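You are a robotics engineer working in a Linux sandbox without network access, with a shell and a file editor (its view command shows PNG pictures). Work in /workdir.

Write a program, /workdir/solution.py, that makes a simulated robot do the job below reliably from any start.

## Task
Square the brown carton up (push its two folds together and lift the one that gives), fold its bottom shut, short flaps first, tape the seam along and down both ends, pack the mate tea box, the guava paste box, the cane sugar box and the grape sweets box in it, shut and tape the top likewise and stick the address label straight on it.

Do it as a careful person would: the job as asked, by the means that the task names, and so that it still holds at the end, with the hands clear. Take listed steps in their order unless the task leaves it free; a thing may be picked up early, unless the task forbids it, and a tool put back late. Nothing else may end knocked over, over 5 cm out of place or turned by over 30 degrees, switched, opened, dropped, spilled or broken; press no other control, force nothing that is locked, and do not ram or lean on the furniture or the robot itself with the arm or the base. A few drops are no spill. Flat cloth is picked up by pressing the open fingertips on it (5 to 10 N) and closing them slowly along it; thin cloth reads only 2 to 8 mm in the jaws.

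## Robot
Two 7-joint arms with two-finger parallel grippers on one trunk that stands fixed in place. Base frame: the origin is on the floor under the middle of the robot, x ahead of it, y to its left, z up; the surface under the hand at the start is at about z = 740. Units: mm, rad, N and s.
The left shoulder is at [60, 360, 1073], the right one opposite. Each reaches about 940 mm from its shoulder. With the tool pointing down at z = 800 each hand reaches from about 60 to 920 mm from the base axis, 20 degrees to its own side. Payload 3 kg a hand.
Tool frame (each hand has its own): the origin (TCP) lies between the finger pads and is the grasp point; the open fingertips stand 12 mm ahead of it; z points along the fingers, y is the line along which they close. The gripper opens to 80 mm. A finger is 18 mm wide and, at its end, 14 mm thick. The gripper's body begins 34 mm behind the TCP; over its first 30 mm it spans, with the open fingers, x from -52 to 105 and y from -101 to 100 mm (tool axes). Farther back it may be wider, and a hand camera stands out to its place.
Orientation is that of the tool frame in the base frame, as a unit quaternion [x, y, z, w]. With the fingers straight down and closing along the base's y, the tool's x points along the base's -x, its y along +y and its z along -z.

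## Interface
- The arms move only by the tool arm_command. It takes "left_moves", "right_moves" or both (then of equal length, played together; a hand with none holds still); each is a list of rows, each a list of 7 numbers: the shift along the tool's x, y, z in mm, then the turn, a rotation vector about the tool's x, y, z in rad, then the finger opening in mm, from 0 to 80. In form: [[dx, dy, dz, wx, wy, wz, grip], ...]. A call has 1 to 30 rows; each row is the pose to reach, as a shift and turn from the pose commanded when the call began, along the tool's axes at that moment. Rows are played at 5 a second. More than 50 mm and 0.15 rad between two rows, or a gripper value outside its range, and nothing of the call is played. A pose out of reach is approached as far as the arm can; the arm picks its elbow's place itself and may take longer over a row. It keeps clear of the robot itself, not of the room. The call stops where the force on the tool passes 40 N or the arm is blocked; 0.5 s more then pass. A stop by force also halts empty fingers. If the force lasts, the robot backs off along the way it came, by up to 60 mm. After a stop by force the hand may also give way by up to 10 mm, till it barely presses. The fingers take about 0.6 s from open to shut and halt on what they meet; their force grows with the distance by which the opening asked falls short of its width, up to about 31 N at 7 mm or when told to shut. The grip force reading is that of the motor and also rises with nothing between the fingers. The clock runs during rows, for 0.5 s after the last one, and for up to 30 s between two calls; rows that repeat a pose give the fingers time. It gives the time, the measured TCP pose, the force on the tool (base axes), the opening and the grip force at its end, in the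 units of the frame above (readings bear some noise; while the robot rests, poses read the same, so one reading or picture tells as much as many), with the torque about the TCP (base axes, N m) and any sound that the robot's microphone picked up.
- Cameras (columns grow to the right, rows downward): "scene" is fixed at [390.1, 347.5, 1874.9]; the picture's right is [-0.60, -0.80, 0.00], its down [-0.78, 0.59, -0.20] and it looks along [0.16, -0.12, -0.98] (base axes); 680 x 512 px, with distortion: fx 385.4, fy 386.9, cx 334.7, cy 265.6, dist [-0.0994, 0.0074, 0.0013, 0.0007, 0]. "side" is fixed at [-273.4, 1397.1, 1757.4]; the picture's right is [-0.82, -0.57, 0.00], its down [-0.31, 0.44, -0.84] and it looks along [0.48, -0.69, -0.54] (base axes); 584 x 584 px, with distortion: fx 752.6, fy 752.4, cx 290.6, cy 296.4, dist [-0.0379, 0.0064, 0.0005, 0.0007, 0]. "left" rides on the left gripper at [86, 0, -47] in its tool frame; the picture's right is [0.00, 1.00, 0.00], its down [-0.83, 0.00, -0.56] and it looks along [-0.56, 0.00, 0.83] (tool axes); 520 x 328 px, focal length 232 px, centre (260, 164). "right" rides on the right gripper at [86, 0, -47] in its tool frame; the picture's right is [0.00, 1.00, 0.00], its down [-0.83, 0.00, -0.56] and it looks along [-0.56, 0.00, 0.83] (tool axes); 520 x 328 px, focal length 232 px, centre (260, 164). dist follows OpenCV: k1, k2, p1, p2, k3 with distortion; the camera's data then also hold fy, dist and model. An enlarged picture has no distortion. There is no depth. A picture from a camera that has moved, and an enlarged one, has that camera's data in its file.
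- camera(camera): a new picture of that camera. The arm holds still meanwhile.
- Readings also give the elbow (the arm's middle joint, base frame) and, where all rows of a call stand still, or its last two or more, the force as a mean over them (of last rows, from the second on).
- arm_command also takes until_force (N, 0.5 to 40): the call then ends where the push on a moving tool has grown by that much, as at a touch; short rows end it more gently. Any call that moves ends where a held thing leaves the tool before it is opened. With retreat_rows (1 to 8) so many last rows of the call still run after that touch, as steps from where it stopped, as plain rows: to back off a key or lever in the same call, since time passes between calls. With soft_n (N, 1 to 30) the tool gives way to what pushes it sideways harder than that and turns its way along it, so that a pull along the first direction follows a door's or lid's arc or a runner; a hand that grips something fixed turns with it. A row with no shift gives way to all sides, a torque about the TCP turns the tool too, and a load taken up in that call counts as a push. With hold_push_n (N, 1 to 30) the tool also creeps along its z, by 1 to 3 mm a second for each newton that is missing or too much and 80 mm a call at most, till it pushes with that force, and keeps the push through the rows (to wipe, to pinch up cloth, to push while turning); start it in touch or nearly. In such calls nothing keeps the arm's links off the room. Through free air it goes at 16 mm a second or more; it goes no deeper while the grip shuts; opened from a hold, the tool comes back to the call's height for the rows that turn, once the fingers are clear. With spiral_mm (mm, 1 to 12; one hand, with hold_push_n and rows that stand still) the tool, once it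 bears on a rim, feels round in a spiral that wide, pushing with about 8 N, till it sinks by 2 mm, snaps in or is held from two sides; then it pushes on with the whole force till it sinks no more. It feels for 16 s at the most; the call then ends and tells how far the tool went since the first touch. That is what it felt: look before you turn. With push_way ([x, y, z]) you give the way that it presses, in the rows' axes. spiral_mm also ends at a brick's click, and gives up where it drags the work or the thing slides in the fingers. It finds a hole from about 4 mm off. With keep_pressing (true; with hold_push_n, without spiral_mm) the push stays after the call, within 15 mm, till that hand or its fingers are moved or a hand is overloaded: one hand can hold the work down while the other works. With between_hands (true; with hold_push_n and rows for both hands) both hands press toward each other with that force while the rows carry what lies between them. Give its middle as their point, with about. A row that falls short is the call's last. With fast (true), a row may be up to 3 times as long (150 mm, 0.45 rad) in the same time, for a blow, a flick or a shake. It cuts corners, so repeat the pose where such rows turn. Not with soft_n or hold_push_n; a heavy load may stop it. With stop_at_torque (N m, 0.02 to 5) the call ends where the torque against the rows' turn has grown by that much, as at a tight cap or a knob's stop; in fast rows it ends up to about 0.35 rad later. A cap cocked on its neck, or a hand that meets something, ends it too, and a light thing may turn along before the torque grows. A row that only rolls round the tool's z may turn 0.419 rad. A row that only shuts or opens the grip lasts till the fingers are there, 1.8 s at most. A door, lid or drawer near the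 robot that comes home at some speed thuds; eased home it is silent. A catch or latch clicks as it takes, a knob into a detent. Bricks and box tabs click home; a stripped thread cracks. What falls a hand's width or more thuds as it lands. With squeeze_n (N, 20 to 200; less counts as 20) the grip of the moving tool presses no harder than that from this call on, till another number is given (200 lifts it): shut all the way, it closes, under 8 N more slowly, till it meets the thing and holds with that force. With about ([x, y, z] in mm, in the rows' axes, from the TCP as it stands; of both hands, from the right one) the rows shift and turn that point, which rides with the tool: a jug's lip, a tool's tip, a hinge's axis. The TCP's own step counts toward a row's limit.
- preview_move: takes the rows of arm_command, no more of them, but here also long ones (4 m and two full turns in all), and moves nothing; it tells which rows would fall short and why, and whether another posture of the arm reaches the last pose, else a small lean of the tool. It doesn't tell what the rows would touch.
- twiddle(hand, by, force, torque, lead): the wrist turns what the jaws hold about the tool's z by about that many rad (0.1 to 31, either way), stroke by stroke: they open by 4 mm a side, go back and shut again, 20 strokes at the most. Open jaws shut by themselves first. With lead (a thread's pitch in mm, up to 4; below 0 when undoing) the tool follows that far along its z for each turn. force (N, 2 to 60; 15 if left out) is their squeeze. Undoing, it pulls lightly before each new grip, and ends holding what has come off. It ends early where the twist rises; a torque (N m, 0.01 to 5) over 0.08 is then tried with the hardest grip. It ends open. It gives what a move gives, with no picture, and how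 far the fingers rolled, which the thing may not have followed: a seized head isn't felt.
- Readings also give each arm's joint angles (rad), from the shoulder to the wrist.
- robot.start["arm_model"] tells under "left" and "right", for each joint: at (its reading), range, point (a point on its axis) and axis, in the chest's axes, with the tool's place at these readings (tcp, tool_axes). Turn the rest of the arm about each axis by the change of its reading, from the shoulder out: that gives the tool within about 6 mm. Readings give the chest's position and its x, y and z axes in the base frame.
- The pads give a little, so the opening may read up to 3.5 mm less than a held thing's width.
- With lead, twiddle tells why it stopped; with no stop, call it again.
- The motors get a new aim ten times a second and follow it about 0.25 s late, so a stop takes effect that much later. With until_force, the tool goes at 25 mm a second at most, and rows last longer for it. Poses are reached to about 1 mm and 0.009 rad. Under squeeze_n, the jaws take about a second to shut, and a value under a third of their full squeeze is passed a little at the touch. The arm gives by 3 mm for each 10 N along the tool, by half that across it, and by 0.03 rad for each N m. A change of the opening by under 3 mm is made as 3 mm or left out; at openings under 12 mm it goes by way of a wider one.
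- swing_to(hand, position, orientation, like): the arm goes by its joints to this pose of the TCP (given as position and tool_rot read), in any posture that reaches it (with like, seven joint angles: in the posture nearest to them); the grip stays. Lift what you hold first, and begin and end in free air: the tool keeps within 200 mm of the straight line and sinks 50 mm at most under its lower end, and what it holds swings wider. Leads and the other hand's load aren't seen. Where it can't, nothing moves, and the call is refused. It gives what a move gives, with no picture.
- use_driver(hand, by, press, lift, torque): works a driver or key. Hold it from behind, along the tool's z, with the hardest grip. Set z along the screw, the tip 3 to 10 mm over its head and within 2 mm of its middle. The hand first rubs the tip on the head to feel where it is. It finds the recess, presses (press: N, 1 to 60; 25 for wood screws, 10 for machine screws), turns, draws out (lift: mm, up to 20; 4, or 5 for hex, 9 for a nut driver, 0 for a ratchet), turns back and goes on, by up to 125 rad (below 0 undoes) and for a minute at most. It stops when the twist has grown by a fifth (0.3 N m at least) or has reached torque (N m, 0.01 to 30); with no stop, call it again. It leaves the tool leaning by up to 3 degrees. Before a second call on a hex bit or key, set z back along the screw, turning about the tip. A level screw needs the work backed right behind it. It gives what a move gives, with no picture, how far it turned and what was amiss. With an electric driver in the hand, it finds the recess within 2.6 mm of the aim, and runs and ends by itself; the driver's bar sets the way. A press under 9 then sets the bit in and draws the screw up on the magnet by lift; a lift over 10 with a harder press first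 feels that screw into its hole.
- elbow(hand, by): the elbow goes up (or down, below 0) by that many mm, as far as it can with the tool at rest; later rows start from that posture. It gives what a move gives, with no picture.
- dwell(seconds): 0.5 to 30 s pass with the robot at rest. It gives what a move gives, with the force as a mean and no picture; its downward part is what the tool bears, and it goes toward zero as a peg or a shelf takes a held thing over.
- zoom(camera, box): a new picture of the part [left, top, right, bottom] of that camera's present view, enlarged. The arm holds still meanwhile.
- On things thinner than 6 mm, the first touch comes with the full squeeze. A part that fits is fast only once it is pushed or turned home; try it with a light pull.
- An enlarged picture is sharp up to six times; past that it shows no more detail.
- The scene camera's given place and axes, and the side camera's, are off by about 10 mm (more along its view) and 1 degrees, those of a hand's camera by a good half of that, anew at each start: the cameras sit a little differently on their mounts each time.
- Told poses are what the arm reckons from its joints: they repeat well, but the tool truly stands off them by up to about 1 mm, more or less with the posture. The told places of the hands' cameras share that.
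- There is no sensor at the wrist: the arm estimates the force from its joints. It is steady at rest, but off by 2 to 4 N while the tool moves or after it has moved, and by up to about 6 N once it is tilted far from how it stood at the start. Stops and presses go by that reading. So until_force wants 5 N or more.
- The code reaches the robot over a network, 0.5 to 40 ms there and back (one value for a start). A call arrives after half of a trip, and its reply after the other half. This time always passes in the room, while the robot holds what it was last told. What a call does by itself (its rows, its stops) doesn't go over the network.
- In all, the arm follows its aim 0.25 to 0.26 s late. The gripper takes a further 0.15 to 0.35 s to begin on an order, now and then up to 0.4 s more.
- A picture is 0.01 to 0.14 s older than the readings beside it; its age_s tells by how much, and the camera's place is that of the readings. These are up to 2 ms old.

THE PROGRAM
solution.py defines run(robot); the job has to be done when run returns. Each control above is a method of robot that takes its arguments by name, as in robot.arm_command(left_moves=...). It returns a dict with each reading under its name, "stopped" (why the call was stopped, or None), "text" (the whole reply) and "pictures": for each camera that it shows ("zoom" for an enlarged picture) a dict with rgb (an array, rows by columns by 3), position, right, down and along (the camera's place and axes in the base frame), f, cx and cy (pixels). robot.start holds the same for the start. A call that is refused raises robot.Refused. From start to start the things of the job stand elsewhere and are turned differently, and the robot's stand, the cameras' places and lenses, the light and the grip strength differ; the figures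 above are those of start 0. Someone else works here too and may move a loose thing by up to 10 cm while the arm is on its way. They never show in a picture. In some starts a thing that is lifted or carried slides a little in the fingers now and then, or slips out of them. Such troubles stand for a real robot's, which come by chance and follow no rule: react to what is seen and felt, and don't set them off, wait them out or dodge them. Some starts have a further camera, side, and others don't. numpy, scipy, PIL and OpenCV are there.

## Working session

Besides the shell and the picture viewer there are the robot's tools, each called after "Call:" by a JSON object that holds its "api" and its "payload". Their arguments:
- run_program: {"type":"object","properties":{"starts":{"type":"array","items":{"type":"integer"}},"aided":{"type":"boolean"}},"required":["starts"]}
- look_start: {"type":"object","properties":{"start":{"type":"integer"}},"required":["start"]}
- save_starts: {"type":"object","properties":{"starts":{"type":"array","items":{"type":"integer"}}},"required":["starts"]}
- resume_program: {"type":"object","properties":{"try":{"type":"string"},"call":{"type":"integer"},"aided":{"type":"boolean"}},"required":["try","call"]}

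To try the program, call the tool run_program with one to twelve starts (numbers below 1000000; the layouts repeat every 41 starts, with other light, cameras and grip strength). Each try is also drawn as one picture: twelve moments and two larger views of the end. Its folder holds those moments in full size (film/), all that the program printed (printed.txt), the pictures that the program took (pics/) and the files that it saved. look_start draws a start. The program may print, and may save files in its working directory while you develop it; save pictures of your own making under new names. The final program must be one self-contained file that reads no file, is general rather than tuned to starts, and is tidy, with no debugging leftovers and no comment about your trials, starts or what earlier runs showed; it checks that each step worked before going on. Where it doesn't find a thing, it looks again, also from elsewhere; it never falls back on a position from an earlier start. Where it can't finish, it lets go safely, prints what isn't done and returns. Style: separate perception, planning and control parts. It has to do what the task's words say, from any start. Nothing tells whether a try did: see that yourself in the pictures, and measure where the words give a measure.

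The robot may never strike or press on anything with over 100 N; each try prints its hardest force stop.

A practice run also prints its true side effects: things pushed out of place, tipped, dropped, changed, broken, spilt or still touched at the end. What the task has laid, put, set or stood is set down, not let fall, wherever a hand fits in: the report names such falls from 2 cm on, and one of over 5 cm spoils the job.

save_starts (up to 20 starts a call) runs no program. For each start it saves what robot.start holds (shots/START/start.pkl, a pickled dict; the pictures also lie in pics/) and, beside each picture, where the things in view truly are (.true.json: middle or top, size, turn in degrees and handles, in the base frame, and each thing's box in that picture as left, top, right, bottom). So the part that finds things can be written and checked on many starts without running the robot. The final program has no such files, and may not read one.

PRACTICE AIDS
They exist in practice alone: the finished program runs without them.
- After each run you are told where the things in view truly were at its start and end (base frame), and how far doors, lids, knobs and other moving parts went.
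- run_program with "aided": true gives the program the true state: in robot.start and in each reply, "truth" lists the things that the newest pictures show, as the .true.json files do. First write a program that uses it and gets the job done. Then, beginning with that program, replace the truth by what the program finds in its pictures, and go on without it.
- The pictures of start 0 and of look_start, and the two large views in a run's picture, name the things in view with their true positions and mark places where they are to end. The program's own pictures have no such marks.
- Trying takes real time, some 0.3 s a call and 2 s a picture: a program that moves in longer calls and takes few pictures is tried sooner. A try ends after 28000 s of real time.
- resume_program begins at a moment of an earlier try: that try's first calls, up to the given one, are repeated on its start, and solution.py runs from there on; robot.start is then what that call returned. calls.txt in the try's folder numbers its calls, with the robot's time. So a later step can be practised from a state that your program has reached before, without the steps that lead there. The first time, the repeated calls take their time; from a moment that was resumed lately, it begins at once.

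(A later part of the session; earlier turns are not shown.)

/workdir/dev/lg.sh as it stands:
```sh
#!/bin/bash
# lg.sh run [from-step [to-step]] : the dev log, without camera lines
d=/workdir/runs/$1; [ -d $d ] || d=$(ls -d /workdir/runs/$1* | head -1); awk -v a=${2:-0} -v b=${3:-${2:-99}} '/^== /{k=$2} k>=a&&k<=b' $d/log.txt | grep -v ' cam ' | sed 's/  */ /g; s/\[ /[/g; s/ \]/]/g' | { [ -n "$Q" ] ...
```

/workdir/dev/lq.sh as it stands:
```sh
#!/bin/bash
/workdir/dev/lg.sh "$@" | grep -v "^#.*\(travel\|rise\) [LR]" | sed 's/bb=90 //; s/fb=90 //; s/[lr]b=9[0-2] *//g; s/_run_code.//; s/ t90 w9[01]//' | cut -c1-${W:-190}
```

```bash
cd /workdir; W=260 Q=1 dev/lg.sh 062_start6/ 4 4 | head -90
```

```text
== 4 taping the bottom (after call 101)
 is_taped -> False
#103 146s hold_carton/travel L[640 79 1153] F[0.1 1.1 0.1] w72 q[-0.7 0.4 1.2 1.7 0. 1.1 -1.1] | C[561 16 876] y-92 t90 w91 bb=48 fb=45 lb=91 rb=91 
#104 148s hold_carton/travel L[640 79 1010] F[-0.5 1.8 0.6] w72 q[-0.6 0.5 1.1 1.9 -0.1 0.8 -1.2] | C[561 16 876] y-92 t90 w91 bb=48 fb=45 lb=91 rb=91 
#105 150s tape/hold_carton L[641 79 958] F[1.6 0.2 12.7] w71 | C[561 16 876] y-92 t90 w91 bb=83 fb=84 lb=91 rb=91 
#106 151s tape/hold_carton L[641 79 953] F[1.1 -0.5 16.8] w70 | C[561 16 876] y-92 t90 w91 bb=90 fb=90 lb=91 rb=91 
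#108 152s look_from/travel R[617 -175 1130] F[0.8 0.2 -0.6] w79 q[0.4 0.1 -0. 1.8 -0.1 1.3 -1.2] | C[561 16 876] y-92 t90 w91 bb=90 fb=90 lb=91 rb=91 
 carton [638.1 13.6 -1.5] skew 0.7 [91.7 90.3 89.8 90.] sup 0.84/440 moved [-0.3 -1.3 -0.1] err[0.3 -1.3 0.5] 0.5 | C[561 16 876] y-92 t90 w91 bb=90 fb=90 lb=91 rb=91
#111 154s look_from/travel R[700 -350 1130] F[0.4 -0.3 -0.8] w79 q[0.1 0.3 -0.1 1.6 -0. 1.3 -1.5] | C[561 16 876] y-92 t90 w91 bb=90 fb=90 lb=91 rb=91 
 locate red [639.3 -268.3 2.1] score 0.84 sup 0.94/141 red tape gun err[1.3 -1.3] 0.1
#114 158s take_gun/travel R[698 -266 1131] F[0.2 -0.8 -1.] w50 q[0.3 0.3 -0.2 1.6 0.1 1.3 0.1] | C[561 16 876] y-92 t90 w91 bb=90 fb=90 lb=91 rb=91 
#115 160s take_gun/travel R[698 -266 816] F[0.7 -0.2 -0.6] w50 q[0.3 0.7 -0.2 1.8 0.2 0.7 0.] | C[561 16 876] y-92 t90 w91 bb=90 fb=90 lb=91 rb=91 
 locate red [634.9 -267.1 1.5] score 0.00 sup 0.71/227 red tape gun err[-3.1 -0.1] -0.5
#117 162s tape/take_gun R[698 -266 771] F[0.1 -1.2 1.] w50 | C[562 16 876] y-92 t90 w91 bb=90 fb=90 lb=91 rb=91 
#118 164s take_gun/grip R[698 -266 771] F[-0.5 -0.6 0.6] w22 | C[562 16 876] y-92 t90 w91 bb=90 fb=90 lb=91 rb=91 GUN droop 0 dx -2 dz 0 f25
#119 168s tape/take_gun R[623 -268 868] F[1.4 -0.1 -5.4] w22 | C[562 16 876] y-92 t90 w91 bb=90 fb=90 lb=91 rb=91 GUN droop 0 dx -1 dz -0 f25
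#120 preview right hand would fall short: row 15, 16, 17, 18, 19 (row 15: the arm would meet the other arm; short by 80.0 mm and 1.449 rad; no clear posture reaches the last pose from here)
#121 172s lay_tape/bring R[670 -379 1011] F[1.3 -0.1 -7.9] w22 q[0.7 0.3 -0.5 2.1 -1.5 1. 0.1] | C[562 16 876] y-92 t90 w91 bb=90 fb=90 lb=91 rb=91 GUN droop 0 dx -1 dz 1 f25
#122 177s lay_tape/bring R[629 -241 1063] F[2.1 -2.4 -7.3] w22 q[0.7 -0.1 -0.4 2.5 -2.8 0.9 0.1] | C[562 16 876] y-92 t90 w91 bb=90 fb=90 lb=91 rb=91 GUN droop 0 dx -2 dz 0 f25
#123 178s lay_tape/roll R[629 -241 1026] F[0. -1.6 -6.7] w22 | C[562 16 876] y-92 t90 w91 bb=90 fb=90 lb=91 rb=91 GUN droop 1 dx -2 dz 1 f25
 gun_sag -> -0.1821603721039931
#125 180s lay_tape/roll R[630 -225 1026] F[0.4 -8.5 -7.5] w22 | C[562 16 876] y-92 t90 w91 bb=90 fb=90 lb=91 rb=91 GUN droop 0 dx -1 dz 1 f25 heard: rip
#126 182s lay_tape/roll R[630 -222 1061] F[0.6 -5.6 -8.9] w23 | C[562 16 877] y-92 t90 w91 bb=90 fb=90 lb=91 rb=91 GUN droop 0 dx -2 dz 1 f25 heard: rip
#127 188s lay_tape/roll R[632 -140 1129] F[0.3 -1.9 -6.6] w22 | C[562 16 876] y-92 t90 w91 bb=90 fb=90 lb=91 rb=91 GUN droop 0 dx -1 dz 1 f25
#128 190s lay_tape/roll R[632 -124 1126] F[-0.6 -2.7 -0.1] w22 | C[562 16 876] y-92 t90 w91 bb=90 fb=90 lb=91 rb=91 GUN droop 0 dx -0 dz 0 f25 heard: rip
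#129 192s lay_tape/roll R[634 -78 1122] F[0.5 -4.2 5.8] w22 | C[562 16 876] y-92 t90 w91 bb=90 fb=90 lb=91 rb=91 GUN droop 1 dx -1 dz 0 f25 heard: rip
#130 194s lay_tape/release_carton L[640 79 1016] F[-0.4 0.6 -3.] w72 | C[561 16 876] y-92 t90 w91 bb=90 fb=90 lb=91 rb=91 GUN droop -0 dx -0 dz 1 f24
#131 196s travel/rise L[640 79 1212] F[-0.4 1.4 0.4] w72 | C[561 16 876] y-92 t90 w91 bb=90 fb=90 lb=91 rb=91 GUN droop -0 dx -0 dz 1 f25
#133 199s park/travel L[440 570 1212] F[0.1 0. 0.4] w72 q[-1.2 -0.5 0.6 2.1 0.3 1.5 -2.3] | C[562 16 876] y-92 t90 w91 bb=90 fb=90 lb=91 rb=91 GUN droop -0 dx -1 dz 1 f25
#134 203s lay_tape/roll R[637 40 1128] F[0.4 -4.2 6.5] w22 | C[561 16 876] y-92 t90 w91 bb=90 fb=90 lb=91 rb=91 GUN droop -0 dx -1 dz 1 f25 heard: rip, rip
#135 207s lay_tape/roll R[639 147 1126] F[0.5 -3.4 4.6] w22 | C[562 18 878] y-92 t90 w91 bb=90 fb=90 lb=91 rb=91 GUN droop -0 dx -1 dz 1 f25 heard: rip, rip
#136 212s lay_tape/roll R[641 250 1073] F[0. -1.9 -3.9] w22 | C[562 16 876] y-92 t90 w91 bb=90 fb=90 lb=91 rb=91 GUN droop -1 dx -1 dz 0 f25
#137 216s lay_tape/roll R[643 306 999] F[0. -0.5 -6.7] w22 | C[562 16 876] y-92 t90 w90 bb=90 fb=90 lb=91 rb=91 GUN droop -0 dx -1 dz 0 f24
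#138 220s swing/swing swing_to L[638 13 1212] F[0.1 1.2 -0.6] w72 q[0.5 0.4 0. 1.1 -0. 1.6 -1.1] | C[562 16 876] y-92 t90 w90 bb=90 fb=90 lb=91 rb=91 GUN droop -0 dx -1 dz 0 f25
#139 220s hold_carton/travel L[638 14 1212] F[-0.1 1.3 -0.5] w72 q[0.5 0.4 0. 1.1 -0. 1.6 -1.1] | C[562 16 876] y-92 t90 w90 bb=90 fb=90 lb=91 rb=91 GUN droop -0 dx -1 dz 0 f25
#140 222s hold_carton/travel L[638 14 1010] F[-0.2 -0.1 -0.4] w72 q[0.5 0.4 0. 1.6 -0. 1.1 -1.] | C[562 16 876] y-92 t90 w90 bb=90 fb=90 lb=91 rb=91 GUN droop -0 dx -1 dz 0 f25
#141 224s lay_tape/hold_carton L[638 14 953] F[0.6 -0.6 1.3] w72 | C[562 16 876] y-92 t90 w90 bb=90 fb=90 lb=91 rb=91 GUN droop -0 dx -1 dz 0 f25
#142 226s lay_tape/hold_carton L[638 14 951] F[0.9 1.9 10.9] w72 | C[562 16 876] y-92 t90 w90 bb=90 fb=90 lb=91 rb=91 GUN droop -0 dx -1 dz 1 f25
#143 228s lay_tape/roll R[641 294 1004] F[0. 7. -6.1] w22 | C[562 13 876] y-92 t90 w91 bb=90 fb=90 lb=91 rb=91 GUN droop -0 dx -1 dz 0 f25 heard: rip
#144 230s lay_tape/roll R[640 294 969] F[1.1 6. -5.5] w23 | C[562 13 876] y-92 t90 w91 bb=90 fb=90 lb=91 rb=91 GUN droop -0 dx -2 dz 0 f24 heard: rip
#145 231s lay_tape/roll R[643 303 977] F[0.8 -2.3 -8.8] w23 | C[562 14 876] y-92 t90 w90 bb=90 fb=90 lb=91 rb=91 GUN droop -0 dx -1 dz 0 f25
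#146 233s lay_tape/release_carton L[638 14 1016] F[0.4 0.4 0.2] w72 | C[562 14 876] y-92 t90 w90 bb=90 fb=90 lb=91 rb=91 GUN droop 0 dx -1 dz 1 f25
#147 234s travel/rise L[638 13 1212] F[-1.1 -0.6 1.2] w72 | C[562 14 876] y-92 t90 w90 bb=90 fb=90 lb=91 rb=91 GUN droop -0 dx -1 dz 0 f25
#149 238s park/travel L[440 570 1212] F[-0.2 -0.5 0.5] w72 q[0.1 -0.5 -0.5 2.1 -0.2 1.4 -1.9] | C[562 14 876] y-92 t90 w90 bb=90 fb=90 lb=91 rb=91 GUN droop -0 dx -1 dz 0 f25
#150 241s lay_tape/roll R[642 271 1137] F[0. -1.3 -9.3] w23 | C[562 14 876] y-92 t90 w90 bb=90 fb=90 lb=91 rb=91 GUN droop -1 dx -1 dz 0 f26 heard: snap
#151 244s tape/lay_tape R[636 43 1185] F[-0.2 -1. -8.2] w22 | C[562 14 876] y-92 t90 w90 bb=90 fb=90 lb=91 rb=91 GUN droop -0 dx -1 dz 0 f25
#152 preview right hand would fall short: row 9, 10, 11, 12, 13, 14 (row 9: joint 5 at its end (1 is at the shoulder); short by 9.0 mm and 3.072 rad; another posture of the arm reaches the last pose)
#153 preview right hand would fall short: row 9, 10, 11, 12, 13, 14 (row 9: joint 5 at its end (1 is at the shoulder); short by 8.0 mm and 3.072 rad; another posture of the arm reaches the last pose)
#154 preview right hand would fall short: row 9, 10, 11, 12, 13, 14 (row 9: joint 5 at its end (1 is at the shoulder); short by 9.0 mm and 3.072 rad; another posture of the arm reaches the last pose)
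#155 preview right hand would fall short: row 9, 10, 11, 12, 13, 14 (row 9: joint 5 at its end (1 is at the shoulder); short by 9.0 mm and 3.072 rad; another posture of the arm reaches the last pose)
#156 preview right hand would fall short: row 9, 10, 11, 12, 13, 14 (row 9: joint 5 at its end (1 is at the shoulder); short by 11.0 mm and 3.054 rad; another posture of the arm reaches the last pose)
#157 preview right hand would fall short: row 9, 10, 11, 12, 13, 14 (row 9: joint 5 at its end (1 is at the shoulder); short by 12.0 mm and 3.037 rad; another posture of the arm reaches the last pose)
#158 preview right hand would fall short: row 9, 10, 11, 12, 13, 14 (row 9: joint 5, 6 at its end (1 is at the shoulder); short by 8.0 mm and 1.868 rad; another posture of the arm reaches the last pose)
#159 preview right hand would fall short: row 9, 10, 11, 12, 13, 14 (row 9: joint 5, 6 at its end (1 is at the shoulder); short by 8.0 mm and 1.902 rad; another posture of the arm reaches the last pose)
#160 preview right hand would fall short: row 9, 10, 11, 12, 13, 14 (row 9: joint 5, 6 at its end (1 is at the shoulder); short by 9.0 mm and 1.937 rad; another posture of the arm reaches the last pose)
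#161 247s travel/rise R[637 43 1232] F[-0.2 -1.6 -9.5] w22 | C[562 14 876] y-92 t90 w90 bb=90 fb=90 lb=91 rb=91 GUN droop -0 dx -1 dz 1 f25
#162 REFUSED swing_to it found no way there; nothing moved
#163 REFUSED swing_to it found no way there; nothing moved
 SETBACK the right arm finds no way to its work
#164 248s _run_module_as_main/stand_back L[440 570 1251] F[-0.5 -0.8 -0.9] w72 | C[562 14 876] y-92 t90 w90 bb=90 fb=90 lb=91 rb=91 GUN droop -0 dx -1 dz 1 f25
#165 250s _run_module_as_main/stand_back R[636 43 1272] F[0.6 -0.3 -6.3] w22 | C[562 14 876] y-92 t90 w90 bb=90 fb=90 lb=91 rb=91 GUN droop -1 dx -1 dz 1 f25
#166 251s stand_back/rise R[636 43 1272] F[0.4 -0.2 -6.2] w22 | C[562 14 876] y-92 t90 w90 bb=90 fb=90 lb=91 rb=91 GUN droop -1 dx -1 dz 1 f25
#167 252s travel/rise L[440 570 1252] F[1.2 -0.3 -1.2] w72 R[636 43 1272] F[0.6 -0.4 -6.2] w22 | C[562 14 876] y-92 t90 w90 bb=90 fb=90 lb=91 rb=91 GUN droop -1 dx -1 dz 1 f25
#170 258s look_from/travel L[618 203 1130] F[0.6 1.2 0.7] w72 q[0.4 0.1 -0.1 1.8 -0.1 1.3 -1.3] R[618 -176 1130] F[1.2 2.4 -3.9] w22 q[0.7 0.1 -0.3 1.8 -0. 1.3 -1.2] | C[562 14 876] y-92 t90 w90 bb=90 fb=90 lb=91 rb=91 GUN droop 1 dx -1 dz 0 f26
#171 259s look_from/travel L[618 203 1130] F[0.3 0.6 0.7] w72 q[0.4 0.1 -0.1 1.8 -0.1 1.3 -1.3] R[618 -176 1130] F[1.1 2.1 -4.2] w22 q[0.7 0.1 -0.3 1.8 -0. 1.3 -1.2] | C[562 14 876] y-92 t90 w90 bb=90 fb=90 lb=91 rb=91 GUN droop 1 dx -1 dz 0 f24
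 carton [639.5 14. -1.5] skew 0.5 [93.4 87.5 89.8 90.4] sup 0.55/467 moved [1.4 0.4 -0.1] err[0.7 1.4 0.5] 0.5 | C[562 14 876] y-92 t90 w90 bb=90 fb=90 lb=91 rb=91
 carton [650.7 -322.6 -85.8] skew 3.4 [91.7 90.3 89.8 90.] sup 0.03/11 moved [-21.3 9.4 3.7] err[78.6 -260.5 0.5] -83.8 | C[562 14 876] y-92 t90 w90 bb=90 fb=90 lb=91 rb=91
== 4 taping the bottom (after call 173)
 is_taped -> False
#175 261s hold_carton/travel L[642 78 1130] F[1.3 1.8 -1.3] w72 q[0.4 0.2 -0. 1.7 0.5 1.1 -1.4] | C[562 14 876] y-92 t90 w90 bb=90 fb=90 lb=91 rb=91 GUN droop 0 dx -1 dz 1 f25
#176 262s hold_carton/travel L[641 79 1010] F[1. 0.4 0.4] w72 q[0.4 0.3 0. 1.9 0.5 0.9 -1.6] | C[562 14 876] y-92 t90 w90 bb=90 fb=90 lb=91 rb=91 GUN droop 0 dx -1 dz 0 f25
#177 264s tape/hold_carton L[642 78 954] F[-0.3 1.2 2.8] w72 | C[562 14 876] y-92 t90 w90 bb=90 fb=90 lb=91 rb=91 GUN droop 0 dx -1 dz 1 f25
#178 266s tape/hold_carton L[642 78 953] F[-2.1 3. 15.4] w72 | C[562 14 876] y-92 t90 w90 bb=90 fb=90 lb=91 rb=91 GUN droop -0 dx -1 dz 0 f25
#179 267s travel/rise R[618 -176 1130] F[-0.7 0.9 -4.3] w22 | C[562 14 876] y-92 t90 w90 bb=90 fb=90 lb=91 rb=91 GUN droop -0 dx -1 dz 0 f25
#181 268s look_from/travel R[619 -176 1130] F[-1.4 0.7 -4.6] w22 q[0.7 0.1 -0.3 1.8 -0. 1.3 -1.2] | C[562 14 876] y-92 t90 w90 bb=90 fb=90 lb=91 rb=91 GUN droop -0 dx -1 dz 0 f25
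#182 269s look_from/travel R[619 -176 1130] F[-1.5 0.6 -4.5] w22 q[0.7 0.1 -0.3 1.8 -0. 1.3 -1.2] | C[562 14 876] y-92 t90 w90 bb=90 fb=90 lb=91 rb=91 GUN droop -0 dx -1 dz 0 f25
 carton [640.8 13.2 -2.1] skew 0.6 [90. 90. 90. 90.] sup 0.13/43 moved [1.2 -0.7 -0.6] err[2. 1.4 0.5] -0.1 | C[562 14 876] y-92 t90 w90 bb=90 fb=90 lb=91 rb=91
 carton [444.9 169.6 4.1] skew 1.5 [90. 89.9 90. 90.] sup 0.12/42 moved [-11.1 5.6 13.6] err[-40.7 163. 0.5] 6.1 | C[562 14 876] y-92 t90 w90 bb=90 fb=90 lb=91 rb=91
#184 271s travel/rise R[619 -176 1130] F[-1.7 0.8 -4.6] w22 | C[562 14 876] y-92 t90 w90 bb=90 fb=90 lb=91 rb=91 GUN droop -0 dx -1 dz 0 f25
#186 273s look_from/travel R[679 -266 1160] F[-0.4 0.7 -3.4] w22 q[0.5 0.2 -0.4 1.6 0. 1.4 -1.4] | C[563 14 876] y-92 t90 w90 bb=90 fb=90 lb=91 rb=91 GUN droop 1 dx -1 dz 0 f25
#187 274s look_from/travel R[679 -266 1160] F[-0.3 0.9 -3.6] w22 q[0.5 0.2 -0.4 1.6 0. 1.4 -1.4] | C[563 14 876] y-92 t90 w90 bb=90 fb=90 lb=91 rb=91 GUN droop 1 dx -1 dz 0 f25
 carton [641. 11.6 -2.2] skew 0.8 [90. 90. 90. 90.] sup 0.17/101 moved [1.5 -2.4 -0.6] err[1.2 -0.6 0.5] -0.2 | C[563 14 876] y-92 t90 w90 bb=90 fb=90 lb=91 rb=91
 carton [501.4 192.7 24.6] skew 27.5 [90. 90. 90. 90.5] sup 0.15/91 moved [-2.6 24.7 -1.9] err[-109.4 118.8 0.5] 26.6 | C[563 14 876] y-92 t90 w90 bb=90 fb=90 lb=91 rb=91
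#189 276s travel/rise R[679 -266 1160] F[-0.4 0.7 -3.6] w22 | C[563 14 876] y-92 t90 w90 bb=90 fb=90 lb=91 rb=91 GUN droop 1 dx -1 dz 0 f25
#191 279s look_from/travel R[562 -93 1192] F[3. -15.8 -1.3] w26 q[0.7 0. -0.2 1.7 -0.1 1.4 -1.] | C[563 15 877] y-92 t90 w91 bb=90 fb=90 lb=91 rb=91 GUN droop 5 dx -2 dz 1 f25
#192 280s look_from/travel R[562 -93 1192] F[3. -15.8 -1.4] w26 q[0.7 0. -0.2 1.7 -0.1 1.4 -1.] | C[563 15 877] y-92 t90 w91 bb=90 fb=90 lb=91 rb=91 GUN droop 5 dx -2 dz 1 f25
 carton [640.4 11.8 -1.6] skew 0.9 [85.6 88.4 90. 90.] sup 0.36/554 moved [0.8 -2.2 -0.1] err[0.6 -2.2 -0.5] 0.4 | C[563 15 877] y-92 t90 w91 bb=90 fb=90 lb=91 rb=91
 carton [596.3 0.1 25.9] skew -22.9 [90. 90. 80.4 82.3] sup 0.15/216 moved [12.3 -3.9 15.4] err[-43.2 -19.5 -0.5] 27.9 | C[563 15 877] y-92 t90 w91 bb=90 fb=90 lb=91 rb=91
 SETBACK the carton is not to be seen
#194 282s _run_module_as_main/stand_back L[642 80 984] F[1.1 1. -2.2] w72 | C[563 15 876] y-92 t90 w91 bb=90 fb=90 lb=91 rb=91 GUN droop 2 dx -4 dz 1 f25
```

```bash
cd /workdir; for s in 1 26 13 2 7; do echo "##### $s"; W=200 Q=1 dev/lg.sh 062_start$s/ 4 5 | grep -E "^==|bring|preview|REFUSED|SETBACK|is_taped|gun_sag|put_gun|swing|tape/lay_tape" | sed 's/| C.*//' | head -40; done
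```

```text
##### 1
== 4 taping the bottom (after call 101)
 is_taped -> False
#120 preview right hand would fall short: row 14, 15, 16, 17, 18 (row 14: the arm would meet the other arm; short by 191.0 mm and 0.489 rad; no clear posture reaches the last pose from here)
#121 175s lay_tape/bring R[647 -351 1032] F[-3. 0.6 -6.3] w22 q[0.5 0.2 -0.2 2.1 -1.4 1.2 0.1] 
#122 180s lay_tape/bring R[585 -227 1063] F[0. 2.7 -5.3] w22 q[0.5 -0.2 -0.2 2.6 -2.7 1. 0.1] 
 gun_sag -> 0.24364543001264743
#151 247s tape/lay_tape R[590 56 1185] F[0.9 2.5 -5.6] w22 
#152 preview right hand would fall short: row 13 (row 13: joint 2, 5 at its end (1 is at the shoulder); short by 12.0 mm and 2.339 rad; another posture of the arm reaches the last pose)
#153 preview right hand would fall short: row 13 (row 13: joint 2, 5 at its end (1 is at the shoulder); short by 12.0 mm and 2.339 rad; another posture of the arm reaches the last pose)
#154 preview right hand would fall short: row 13 (row 13: joint 2, 5 at its end (1 is at the shoulder); short by 12.0 mm and 2.339 rad; another posture of the arm reaches the last pose)
#155 preview right hand would fall short: row 13 (row 13: joint 2, 5 at its end (1 is at the shoulder); short by 12.0 mm and 2.339 rad; another posture of the arm reaches the last pose)
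#156 preview right hand would fall short: row 13 (row 13: joint 2, 5 at its end (1 is at the shoulder); short by 12.0 mm and 2.339 rad; another posture of the arm reaches the last pose)
#157 preview right hand would fall short: row 13 (row 13: joint 2, 5 at its end (1 is at the shoulder); short by 12.0 mm and 2.339 rad; another posture of the arm reaches the last pose)
#158 preview right hand would fall short: row 13 (row 13: joint 2, 5 at its end (1 is at the shoulder); short by 12.0 mm and 2.339 rad; another posture of the arm reaches the last pose)
#159 preview right hand would fall short: row 13 (row 13: joint 2, 5 at its end (1 is at the shoulder); short by 12.0 mm and 2.339 rad; another posture of the arm reaches the last pose)
#161 preview right hand would fall short: row 7 (row 7: joint 2, 5 at its end (1 is at the shoulder); short by 12.0 mm and 2.339 rad; another posture of the arm reaches the last pose)
#162 REFUSED swing_to it found no way there; nothing moved
#163 REFUSED swing_to it found no way there; nothing moved
 SETBACK the right arm finds no way to its work
== 4 taping the bottom (after call 173)
 is_taped -> False
 SETBACK the carton is not to be seen
== 4 taping the bottom (after call 204)
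 is_taped -> True
== 5 putting the tape gun back (after call 204)
#221 318s put_gun_back/bring R[606 -245 936] F[-1.8 1. -4.9] w22 q[0.6 0.5 -0.4 1.7 0. 1.5 0.] 
#222 322s on_setback/put_gun_back R[680 -238 789] F[-2.8 0.7 -5.3] w22 
#223 324s on_setback/put_gun_back R[680 -239 778] F[-1.3 1.9 -3.4] w22 
#224 325s put_gun_back/grip R[680 -239 778] F[-1.8 1.4 -1.5] w50 
#225 327s on_setback/put_gun_back R[680 -229 827] F[-1.4 1.6 -3.4] w50 
 SETBACK the gun is not to be seen
== 5 putting the tape gun back (after call 233)
##### 26
== 4 taping the bottom (after call 100)
 is_taped -> False
#119 preview right hand would fall short: row 15, 16, 17, 18, 19 (row 15: the arm would meet the other arm; short by 256.0 mm and 4.677 rad; no clear posture reaches the last pose from here)
#120 175s lay_tape/bring R[718 -362 1034] F[3.4 2.2 -7.7] w22 q[0.8 0.5 -0.7 1.9 -1.1 1.1 0.] 
#121 180s lay_tape/bring R[668 -194 1064] F[-1.2 1.1 -6.1] w22 q[1.1 0.1 -0.8 2.3 -2.8 0.8 0.2] 
 gun_sag -> -0.20177181069270872
#137 224s swing/swing swing_to L[654 59 1212] F[-1.5 0.5 0.1] w72 q[0.5 0.4 -0. 1.2 0. 1.6 -1.] 
#150 249s tape/lay_tape R[650 89 1186] F[-0.4 4.6 -6.7] w22 
#151 preview right hand would fall short: row 9, 10, 11, 12, 13, 14 (row 9: joint 2, 5 at its end (1 is at the shoulder); short by 11.0 mm and 2.723 rad; another posture of the arm reaches the last po
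#152 preview right hand would fall short: row 9, 10, 11, 12, 13, 14 (row 9: joint 5 at its end (1 is at the shoulder); short by 13.0 mm and 2.897 rad; another posture of the arm reaches the last pose)
#153 preview right hand would fall short: row 9, 10, 11, 12, 13, 14 (row 9: joint 5 at its end (1 is at the shoulder); short by 13.0 mm and 2.967 rad; another posture of the arm reaches the last pose)
#154 preview right hand would fall short: row 9, 10, 11, 12, 13, 14 (row 9: joint 5 at its end (1 is at the shoulder); short by 12.0 mm and 3.002 rad; another posture of the arm reaches the last pose)
#155 preview right hand would fall short: row 9, 10, 11, 12, 13, 14 (row 9: joint 5 at its end (1 is at the shoulder); short by 13.0 mm and 3.019 rad; another posture of the arm reaches the last pose)
#156 preview right hand would fall short: row 9, 10, 11, 12, 13, 14 (row 9: joint 5 at its end (1 is at the shoulder); short by 12.0 mm and 3.037 rad; another posture of the arm reaches the last pose)
#157 preview right hand would fall short: row 9, 10, 11, 12, 13, 14 (row 9: joint 5 at its end (1 is at the shoulder); short by 11.0 mm and 3.019 rad; another posture of the arm reaches the last pose)
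#158 preview right hand would fall short: row 9, 10, 11, 12, 13, 14 (row 9: joint 5 at its end (1 is at the shoulder); short by 13.0 mm and 3.019 rad; another posture of the arm reaches the last pose)
#160 REFUSED swing_to it found no way there; nothing moved
#161 REFUSED swing_to it found no way there; nothing moved
 SETBACK the right arm finds no way to its work
== 4 taping the bottom (after call 171)
 is_taped -> False
 SETBACK the carton is not to be seen
== 4 taping the bottom (after call 201)
 is_taped -> False
 SETBACK the carton is not to be seen
== 4 taping the bottom (after call 232)
 is_taped -> False
 SETBACK the carton is not to be seen
##### 13
== 4 taping the bottom (after call 102)
 is_taped -> False
#121 preview right hand would fall short: row 13, 14, 15, 16, 17 (row 13: the arm would meet the other arm; short by 187.0 mm and 0.436 rad; no clear posture reaches the last pose from here)
#122 185s lay_tape/bring R[586 -378 994] F[-1.6 3.3 -2.7] w22 q[0.3 0.1 -0.1 2.4 -1.5 1.1 0.1] 
#123 189s lay_tape/bring R[549 -250 1063] F[-4.3 1.8 3.7] w22 q[0.3 -0.3 0. 2.7 -2.6 1. 0.] 
 gun_sag -> -0.0747014475629619
#152 256s tape/lay_tape R[582 31 1186] F[-3.5 3.8 3.5] w22 
#154 262s put_gun_back/bring R[623 -279 1100] F[-1.4 4.7 -3.4] w22 q[0.3 0.1 0.1 2. -1. 1.4 -0.6] 
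#155 267s put_gun_back/bring R[556 -356 936] F[-2.8 3. -4.5] w22 q[0.1 0.3 -0. 2. -0.2 1.4 0.] 
#156 271s tape/put_gun_back R[630 -345 789] F[-1.8 0.6 -2.9] w22 
#157 273s tape/put_gun_back R[631 -345 778] F[-0.6 1.9 -3.2] w22 
#158 275s put_gun_back/grip R[631 -346 778] F[-0.5 1.8 0.] w50 
#159 276s tape/put_gun_back R[630 -335 827] F[-0.2 1.4 -0.7] w50 
 is_taped -> True
== 5 putting the tape gun back (after call 165)
##### 2
== 4 taping the bottom (after call 119)
 is_taped -> False
#138 preview right hand would fall short: row 13, 14, 15, 16, 17 (row 13: the arm would meet the other arm; short by 193.0 mm and 0.471 rad; no clear posture reaches the last pose from here)
#139 197s lay_tape/bring R[608 -395 990] F[-2.1 0.7 -2.9] w22 q[0.5 0.1 -0.3 2.3 -1.5 1. -0.] 
#140 201s lay_tape/bring R[572 -234 1063] F[0.5 4. -5.] w22 q[0.5 -0.2 -0.2 2.7 -2.7 1. 0.] 
 gun_sag -> 2.5552214158043705
#169 268s tape/lay_tape R[581 49 1185] F[-0.2 4.3 -5.3] w22 
#171 273s put_gun_back/bring R[649 -277 1094] F[-2.7 2.2 -4.] w22 q[0.5 0.2 -0.1 2. -1.1 1.3 -0.7] 
#172 278s put_gun_back/bring R[573 -406 936] F[-2.6 -1. -4.] w22 q[0.3 0.3 -0.3 2. -0.2 1.3 -0.2] 
#173 282s tape/put_gun_back R[646 -386 791] F[-1.7 -0.4 0.3] w22 
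#174 284s tape/put_gun_back R[647 -386 782] F[-1.4 0. -0.2] w22 
#175 286s put_gun_back/grip R[647 -386 781] F[-2.4 -0.5 -0.6] w50 
#176 288s tape/put_gun_back R[644 -376 830] F[-2.4 0.7 -1.2] w50 
 is_taped -> False
 SETBACK the tape does not run along the seam and down both ends
== 4 taping the bottom (after call 189)
 is_taped -> False
 SETBACK stopped in row 6 (right hand): the held thing left the tool; the commanded pose is now the measured one
== 4 taping the bottom (after call 219)
 is_taped -> False
#238 preview right hand would fall short: row 14, 15, 16, 17, 18 (row 14: the arm would meet the other arm; short by 178.0 mm and 0.419 rad; no clear posture reaches the last pose from here)
#239 362s lay_tape/bring R[606 -395 994] F[-2.8 2.1 -3.4] w22 q[0.7 0.1 -0.5 2.4 -1.6 1. -0.] 
#240 366s lay_tape/bring R[570 -240 1062] F[-0.8 4.8 -5.7] w22 q[0.8 -0.2 -0.5 2.7 -2.7 1. -0.] 
 gun_sag -> 1.7064845472484396
#256 409s swing/swing swing_to L[583 15 1212] F[-1.5 -0.9 0.9] w72 q[0.5 0.2 0.1 1.4 -0. 1.5 -1.] 
#269 434s tape/lay_tape R[581 43 1185] F[-1.8 4.5 -6.7] w22 
#271 440s put_gun_back/bring R[651 -281 1098] F[-2.5 0.9 -2.3] w22 q[0.7 0.2 -0.3 2. -1. 1.3 -0.7] 
#272 444s put_gun_back/bring R[579 -410 935] F[-2.4 -1. -4.1] w22 q[0.5 0.4 -0.5 1.9 -0.2 1.3 -0.3] 
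#273 449s tape/put_gun_back R[652 -391 788] F[-2.1 0.6 -5.1] w22 
#274 451s tape/put_gun_back R[652 -390 780] F[-2. 0. -0.5] w22 
#275 452s put_gun_back/grip R[652 -391 779] F[-2.9 -0.8 -0.6] w50 
#276 454s tape/put_gun_back R[650 -380 827] F[-3.4 -1.1 -0.5] w50 
 is_taped -> True
== 5 putting the tape gun back (after call 282)
##### 7
== 4 taping the bottom (after call 114)
 is_taped -> False
#133 preview right hand would fall short: row 14, 15, 16, 17, 18 (row 14: the arm would meet the other arm; short by 165.0 mm and 0.401 rad; no clear posture reaches the last pose from here)
#134 186s lay_tape/bring R[521 -434 984] F[-1.4 2.7 -5.4] w22 q[0.4 -0.1 -0.3 2.6 -1.4 1.1 -0.] 
#135 191s lay_tape/bring R[518 -322 1063] F[-1.2 1. -9.2] w22 q[0.4 -0.4 -0.2 2.9 -2.6 1. -0.1] 
 gun_sag -> -0.22780231934929646
#151 237s swing/swing swing_to L[577 -75 1212] F[0. -0.1 0.2] w72 q[0.6 0.4 0.1 1.1 -0. 1.6 -1.1] 
#164 264s tape/lay_tape R[581 -46 1185] F[-1.7 1.2 -7.6] w22 
#165 preview right hand would fall short: row 13 (row 13: joint 2, 5 at its end (1 is at the shoulder); short by 13.0 mm and 1.937 rad; another posture of the arm reaches the last pose)
#166 preview right hand would fall short: row 13 (row 13: joint 2, 5 at its end (1 is at the shoulder); short by 13.0 mm and 1.937 rad; another posture of the arm reaches the last pose)
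#167 preview right hand would fall short: row 13 (row 13: joint 2, 5 at its end (1 is at the shoulder); short by 13.0 mm and 1.937 rad; another posture of the arm reaches the last pose)
#168 preview right hand would fall short: row 13 (row 13: joint 2, 5 at its end (1 is at the shoulder); short by 13.0 mm and 1.937 rad; another posture of the arm reaches the last pose)
#169 preview right hand would fall short: row 13 (row 13: joint 2, 5 at its end (1 is at the shoulder); short by 13.0 mm and 1.937 rad; another posture of the arm reaches the last pose)
#170 preview right hand would fall short: row 13 (row 13: joint 2, 5 at its end (1 is at the shoulder); short by 13.0 mm and 1.937 rad; another posture of the arm reaches the last pose)
#172 preview right hand would fall short: row 7 (row 7: joint 2, 5 at its end (1 is at the shoulder); short by 13.0 mm and 1.937 rad; another posture of the arm reaches the last pose)
#173 270s swing/swing swing_to R[494 -380 1212] F[2.3 1.5 -3.6] w22 q[0.3 -0. -0.3 1.7 -0.1 2. -0.1] 
#174 271s bring/travel R[493 -380 1212] F[2.2 1.8 -2.8] w22 q[0.3 -0. -0.3 1.7 -0.1 2. -0.1] 
#175 275s bring/travel R[493 -381 937] F[-0.1 0.1 -3.2] w22 q[0.2 0.2 -0.3 2.2 -0. 1.3 -0.1] 
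#176 279s tape/put_gun_back R[568 -373 777] F[0.8 0. -3.8] w22 
#177 280s tape/put_gun_back R[568 -373 772] F[0.6 0.4 -1.9] w22 
#178 282s put_gun_back/grip R[568 -373 771] F[1.7 1.3 -0.1] w50 
#179 283s tape/put_gun_back R[568 -373 820] F[-0.1 1.2 -0.8] w50 
 is_taped -> False
 SETBACK the tape does not run along the seam and down both ends
== 4 taping the bottom (after call 192)
 is_taped -> False
#211 preview right hand would fall short: row 14, 15, 16, 17, 18 (row 14: the arm would meet the other arm; short by 175.0 mm and 0.419 rad; no clear posture reaches the last pose from here)
#212 322s lay_tape/bring R[521 -436 986] F[-0.3 2.9 -6.3] w22 q[0.4 -0.1 -0.3 2.6 -1.4 1.1 0.] 
#213 326s lay_tape/bring R[517 -324 1063] F[1.1 -0.2 -9.] w22 q[0.5 -0.4 -0.3 2.9 -2.6 1. -0.1] 
 gun_sag -> 0.1540138197451043
#229 370s swing/swing swing_to L[576 -78 1211] F[1. 0.3 -0.3] w72 q[0.6 0.4 0.1 1.1 -0. 1.6 -1.1] 
#242 396s tape/lay_tape R[581 -48 1185] F[-1. 0.5 -9.2] w22 
#243 preview right hand would fall short: row 13 (row 13: joint 2, 5 at its end (1 is at the shoulder); short by 13.0 mm and 1.937 rad; another posture of the arm reaches the last pose)
#244 preview right hand would fall short: row 13 (row 13: joint 2, 5 at its end (1 is at the shoulder); short by 13.0 mm and 1.937 rad; another posture of the arm reaches the last pose)
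#245 preview right hand would fall short: row 13 (row 13: joint 2, 5 at its end (1 is at the shoulder); short by 13.0 mm and 1.937 rad; another posture of the arm reaches the last pose)
#246 preview right hand would fall short: row 13 (row 13: joint 2, 5 at its end (1 is at the shoulder); short by 13.0 mm and 1.937 rad; another posture of the arm reaches the last pose)
#247 preview right hand would fall short: row 13 (row 13: joint 2, 5 at its end (1 is at the shoulder); short by 13.0 mm and 1.937 rad; another posture of the arm reaches the last pose)
#248 preview right hand would fall short: row 13 (row 13: joint 2, 5 at its end (1 is at the shoulder); short by 13.0 mm and 1.937 rad; another posture of the arm reaches the last pose)
#250 preview right hand would fall short: row 7 (row 7: joint 2, 5 at its end (1 is at the shoulder); short by 13.0 mm and 1.937 rad; another posture of the arm reaches the last pose)
#251 402s swing/swing swing_to R[496 -380 1212] F[2.1 0.8 -4.2] w22 q[0.3 -0. -0.3 1.7 -0.1 2. -0.1] 
```

```bash
cd /workdir; W=250 dev/lq.sh 062_start1/ 9 9; W=250 dev/lq.sh 062_start13/ 9 9 | tail -22; echo; W=220 dev/lq.sh 062_start7/ 8 9
```

```text
== 9 packing the mate tea box (after call 284)
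 locate other [689.9 359.4 92.2] score 0.53 sup 0.98/183 mate tea box err[-0.1 1.4] 0.2
#288 425s swing/swing swing_to L[690 354 1130] F[-0.7 1.3 -1.9] w80 | C[669 26 802] y-89 bt=-54 ft=-54 
 locate other [689.8 358.5 92.2] score 0.00 sup 1.00/451 mate tea box err[-0.2 0.5] 0.2
#292 431s pack/take_box L[690 354 775] F[-0.2 0.9 -0.9] w80 | C[669 26 802] y-89 bt=-54 ft=-54 
#293 434s take_box/grip L[690 354 776] F[-1.5 0.7 2.7] w55 | C[669 26 802] y-89 bt=-54 ft=-54 
#294 436s pack/take_box L[690 353 820] F[-0.1 0.9 -3.1] w55 | C[669 26 802] y-89 bt=-54 ft=-54 
#296 440s put_in/bring L[575 25 1012] F[0.1 -0.1 -1.6] w55 | C[669 26 802] y-89 bt=-54 ft=-54 
#297 441s pack/put_in L[575 25 923] F[0.4 0.4 -0.4] w55 | C[669 26 802] y-89 bt=-54 ft=-54 
#298 447s put_in/reach_down L[575 0 807] F[0.6 1.2 -1.4] w55 | C[669 26 802] y-89 bt=-54 ft=-54 
#299 449s put_in/reach_down L[575 0 795] F[0.8 0.6 0.8] w55 | C[668 27 802] y-89 bt=-54 ft=-53 stopped in row 9 (left hand): the force on the tool changed by as much as was asked; the commanded pose now lies on the row
#300 451s put_in/grip L[575 0 795] F[0.8 0.7 1.4] w62 | C[667 27 802] y-89 bt=-54 ft=-53 
#301 452s pack/put_in L[574 0 835] F[1. 0. -1.7] w62 | C[667 27 802] y-89 bt=-54 ft=-53 
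#302 454s put_in/nudge L[575 35 825] F[0. 0.1 0.6] w62 | C[667 27 802] y-89 bt=-54 ft=-53 
#303 456s put_in/nudge L[574 35 815] F[-0.2 0.7 0.4] w20 | C[667 27 802] y-89 bt=-54 ft=-53 
#304 459s put_in/nudge L[575 26 782] F[-0.6 2.2 4.4] w0 | C[666 26 802] y-89 bt=-54 ft=-53 
#305 461s nudge/grip L[574 25 782] F[1.4 0.6 2.5] w25 | C[666 26 803] y-89 bt=-54 ft=-53 
#306 462s nudge/grip L[575 25 782] F[0.8 0.5 2.9] w45 | C[666 26 802] y-89 bt=-54 ft=-53 
#307 463s nudge/grip L[575 25 782] F[0.7 0. 2.8] w60 | C[666 26 802] y-89 bt=-54 ft=-53 
#308 464s nudge/grip L[575 25 781] F[0.9 0.2 2.3] w70 | C[666 25 802] y-89 bt=-54 ft=-53 
#309 466s nudge/grip L[574 25 782] F[0.5 0. 0.6] w40 | C[665 26 802] y-89 bt=-54 ft=-53 
#310 469s put_in/leave_carton L[574 26 862] F[1. 0.2 -0.8] w40 | C[665 26 802] y-89 bt=-54 ft=-53 
 sync left [-2.7 0.2 -0.1] 0.5
 carton [588. 25.1 0.7] skew -0.3 [-52.9 -54.4 -1.3 4.4] sup 0.90/1374 moved [-4.4 -0.3 -0.1] err[-0.2 -0.3 0.3] -0.3 | C[665 26 802] y-89 bt=-54 ft=-53 
#317 preview left hand would fall short: row 1, 2, 3 (row 1: joint 1 at its end (1 is at the shoulder); short by 58.0 mm and 0.07 rad; no clear posture reaches the last pose from here; it does with the tool turned by [-0.262, 0.0, 0.0] rad about the 
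#318 REFUSED swing_to it found no way there; nothing moved
#319 477s travel/swing R[518 -499 1128] F[-2.2 1.9 -1.3] w80 | C[665 26 802] y-89 bt=-54 ft=-53 
#320 479s swing/swing swing_to L[589 -37 1130] F[-0.4 1.4 -0.5] w80 | C[665 26 802] y-89 bt=-54 ft=-53 
 inside mate tea box {'green': '0.010', 'red': '0.007', 'yellow': '0.296', 'purple': '0.000'} [('mate', [-13, -81, 766], -1, 0)]
 SETBACK the mate tea box is not in the carton
END 324 C[665 26 802] y-89 bt=-54 ft=-53 
#236 404s put_in/nudge L[563 9 814] F[0.1 -0.5 -0.2] w27 | C[655 -2 802] y-91 bt=-55 ft=-54 rb=94 
#237 408s put_in/nudge L[562 -1 781] F[0. -1.5 1.6] w0 | C[654 -2 802] y-91 bt=-55 ft=-54 rb=94 
#238 409s nudge/grip L[563 -1 781] F[0.9 -1.4 0.6] w25 | C[654 -2 802] y-91 bt=-55 ft=-54 rb=94 
#239 410s nudge/grip L[563 -1 781] F[1.2 -1.3 0.1] w45 | C[654 -2 802] y-91 bt=-55 ft=-54 rb=94 
#240 411s nudge/grip L[563 -1 781] F[-0.5 -1.1 0.7] w60 | C[654 -2 802] y-91 bt=-55 ft=-54 rb=94 
#241 412s nudge/grip L[563 -1 781] F[-0.4 -1.1 0.8] w70 | C[654 -4 802] y-91 bt=-55 ft=-54 rb=94 
#242 414s nudge/grip L[562 -1 781] F[-0.5 -1.2 1.7] w40 | C[653 -3 802] y-91 bt=-55 ft=-54 rb=94 
#243 417s put_in/leave_carton L[562 -1 863] F[0.8 -0.1 -0.1] w40 | C[653 -3 802] y-91 bt=-55 ft=-54 rb=94 
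 sync left [-3.2 2.5 0.2] 0.7
 carton [577.3 -2.4 -1.2] skew -0.2 [-50.8 -55.7 0.8 2.1] sup 0.83/1194 moved [-2.9 -1.2 0.5] err[1.1 -1.2 0.3] -0.2 | C[653 -3 802] y-91 bt=-55 ft=-54 
#250 preview left hand would fall short: row 1, 2, 3 (row 1: the arm would meet the other arm; short by 74.0 mm and 0.087 rad; no clear posture reaches the last pose from here; it does with the tool turned by [-0.524, 0.017, 0.0] rad about the base a
 inside mate tea box {'green': '0.012', 'red': '0.009', 'yellow': '0.274', 'purple': '0.000'} [('mate', [-9, -79, 767], -3, 1)]
 SETBACK the mate tea box is not in the carton
#255 426s _run_module_as_main/stand_back L[576 -64 1170] F[-0.7 0. -1.6] w80 | C[653 -3 802] y-91 bt=-55 ft=-54 
#256 428s _run_module_as_main/stand_back R[558 -362 1170] F[-0.1 2.4 -0.5] w80 | C[653 -3 802] y-91 bt=-55 ft=-54 
#258 preview right hand would fall short: row 1, 2, 3 (row 1: the arm would meet the other arm; short by 66.0 mm and 0.0 rad; no clear posture reaches the last pose from here; it does with the tool turned by [0.192, -0.192, 0.017] rad about the base 
 carton [577.4 -2.5 -1.2] skew -0.2 [-50.2 -56.2 2.3 4.4] sup 0.83/1215 moved [0.1 -0.1 0.1] err[1.2 -1.3 0.3] -0.2 | C[653 -3 802] y-91 bt=-55 ft=-54 
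== 9 packing the mate tea box (after call 261)
 sync left [1.8 -0.9 -0.6] 0.3
#262 preview left hand would fall short: row 1, 2, 3 (row 1: the arm would meet the other arm; short by 74.0 mm and 0.087 rad; no clear posture reaches the last pose from here; it does with the tool turned by [-0.524, 0.017, 0.0] rad about the base a
 inside mate tea box {'green': '0.010', 'red': '0.009', 'yellow': '0.278', 'purple': '0.000'} [('mate', [-9, -79, 767], -3, 1)]
END 266 C[653 -3 802] y-91 bt=-55 ft=-54 

== 8 opening the top (after call 376)
 SETBACK the right hand fell short of its aim
#380 610s _run_module_as_main/stand_back L[634 -47 1170] F[0.7 -0.3 -0.4] w80 | C[651 -91 802] y-100 
#381 613s _run_module_as_main/stand_back R[512 -112 1170] F[0.2 0.6 -2.4] w80 | C[651 -91 802] y-100 
 carton [573.7 -76.8 -9.9] skew -0.2 [-0.4 2.5 -1.2 3.9] sup 0.79/1038 moved [-0.3 -0.2 0.] err[-1.7 0.7 0.3] 0.1 | C[651 -91 802] y-100 
== 8 opening the top (after call 386)
 carton [574.2 -76.9 -9.5] skew -0.6 [0.5 2.7 0.2 0.4] sup 0.84/1431 moved [0.5 -0.1 0.4] err[-1.2 0.6 0.3] 0.5 | C[651 -91 802] y-100 
#393 623s _run_module_as_main/spread L[634 -47 929] F[0.2 -0.5 0.2] w80 R[511 -107 929] F[0.9 -0.4 -1.] w80 | C[651 -91 802] y-100 
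#394 626s _run_module_as_main/spread L[709 -61 877] F[-5.4 0.2 6.8] w80 R[436 -93 876] F[3.6 1.8 3.] w80 | C[651 -94 802] y-101 bt=-92 ft=-90 
#395 635s spread/wait dwell L[709 -61 876] F[-4.1 -0.4 5.7] w80 R[436 -93 876] F[3.3 1.4 2.6] w80 | C[651 -94 802] y-101 bt=-93 ft=-91 
#396 637s _run_module_as_main/spread L[674 -54 926] F[-0.4 -0.5 -0.2] w80 R[472 -100 926] F[-0.5 1.6 -0.3] w80 | C[651 -93 802] y-100 bt=-54 ft=-53 
 carton [574.4 -78.7 -11.] skew -0.2 [-52. -53. -1.4 2.2] sup 0.81/1181 moved [0.8 -1.9 -1.1] err[-1.2 -0.5 0.3] -1.0 | C[651 -93 802] y-100 bt=-54 ft=-53 
== 9 packing the mate tea box (after call 402)
 locate other [541.6 168.9 4.6] score 0.59 sup 0.79/114 mate tea box err[-0.4 -0.1] -0.4
 locate other [541.9 168.9 5.3] score 0.00 sup 0.77/344 mate tea box err[-0.1 -0.1] 0.3
#410 653s pack/take_box L[548 169 775] F[-0.5 -0.1 0.9] w80 | C[651 -93 802] y-100 bt=-54 ft=-53 
#411 656s take_box/grip L[548 169 775] F[-0.3 -0.3 0.9] w55 | C[651 -93 802] y-100 bt=-54 ft=-53 
#412 658s pack/take_box L[547 170 820] F[-0.8 0.6 0.4] w42 | C[651 -93 802] y-100 bt=-54 ft=-53 stopped in row 4 (left hand): the held thing left the tool; the commanded pose is now the me
 SETBACK stopped in row 4 (left hand): the held thing left the tool; the commanded pose is now the measured one
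END 412 C[651 -93 802] y-100 bt=-54 ft=-53 
```

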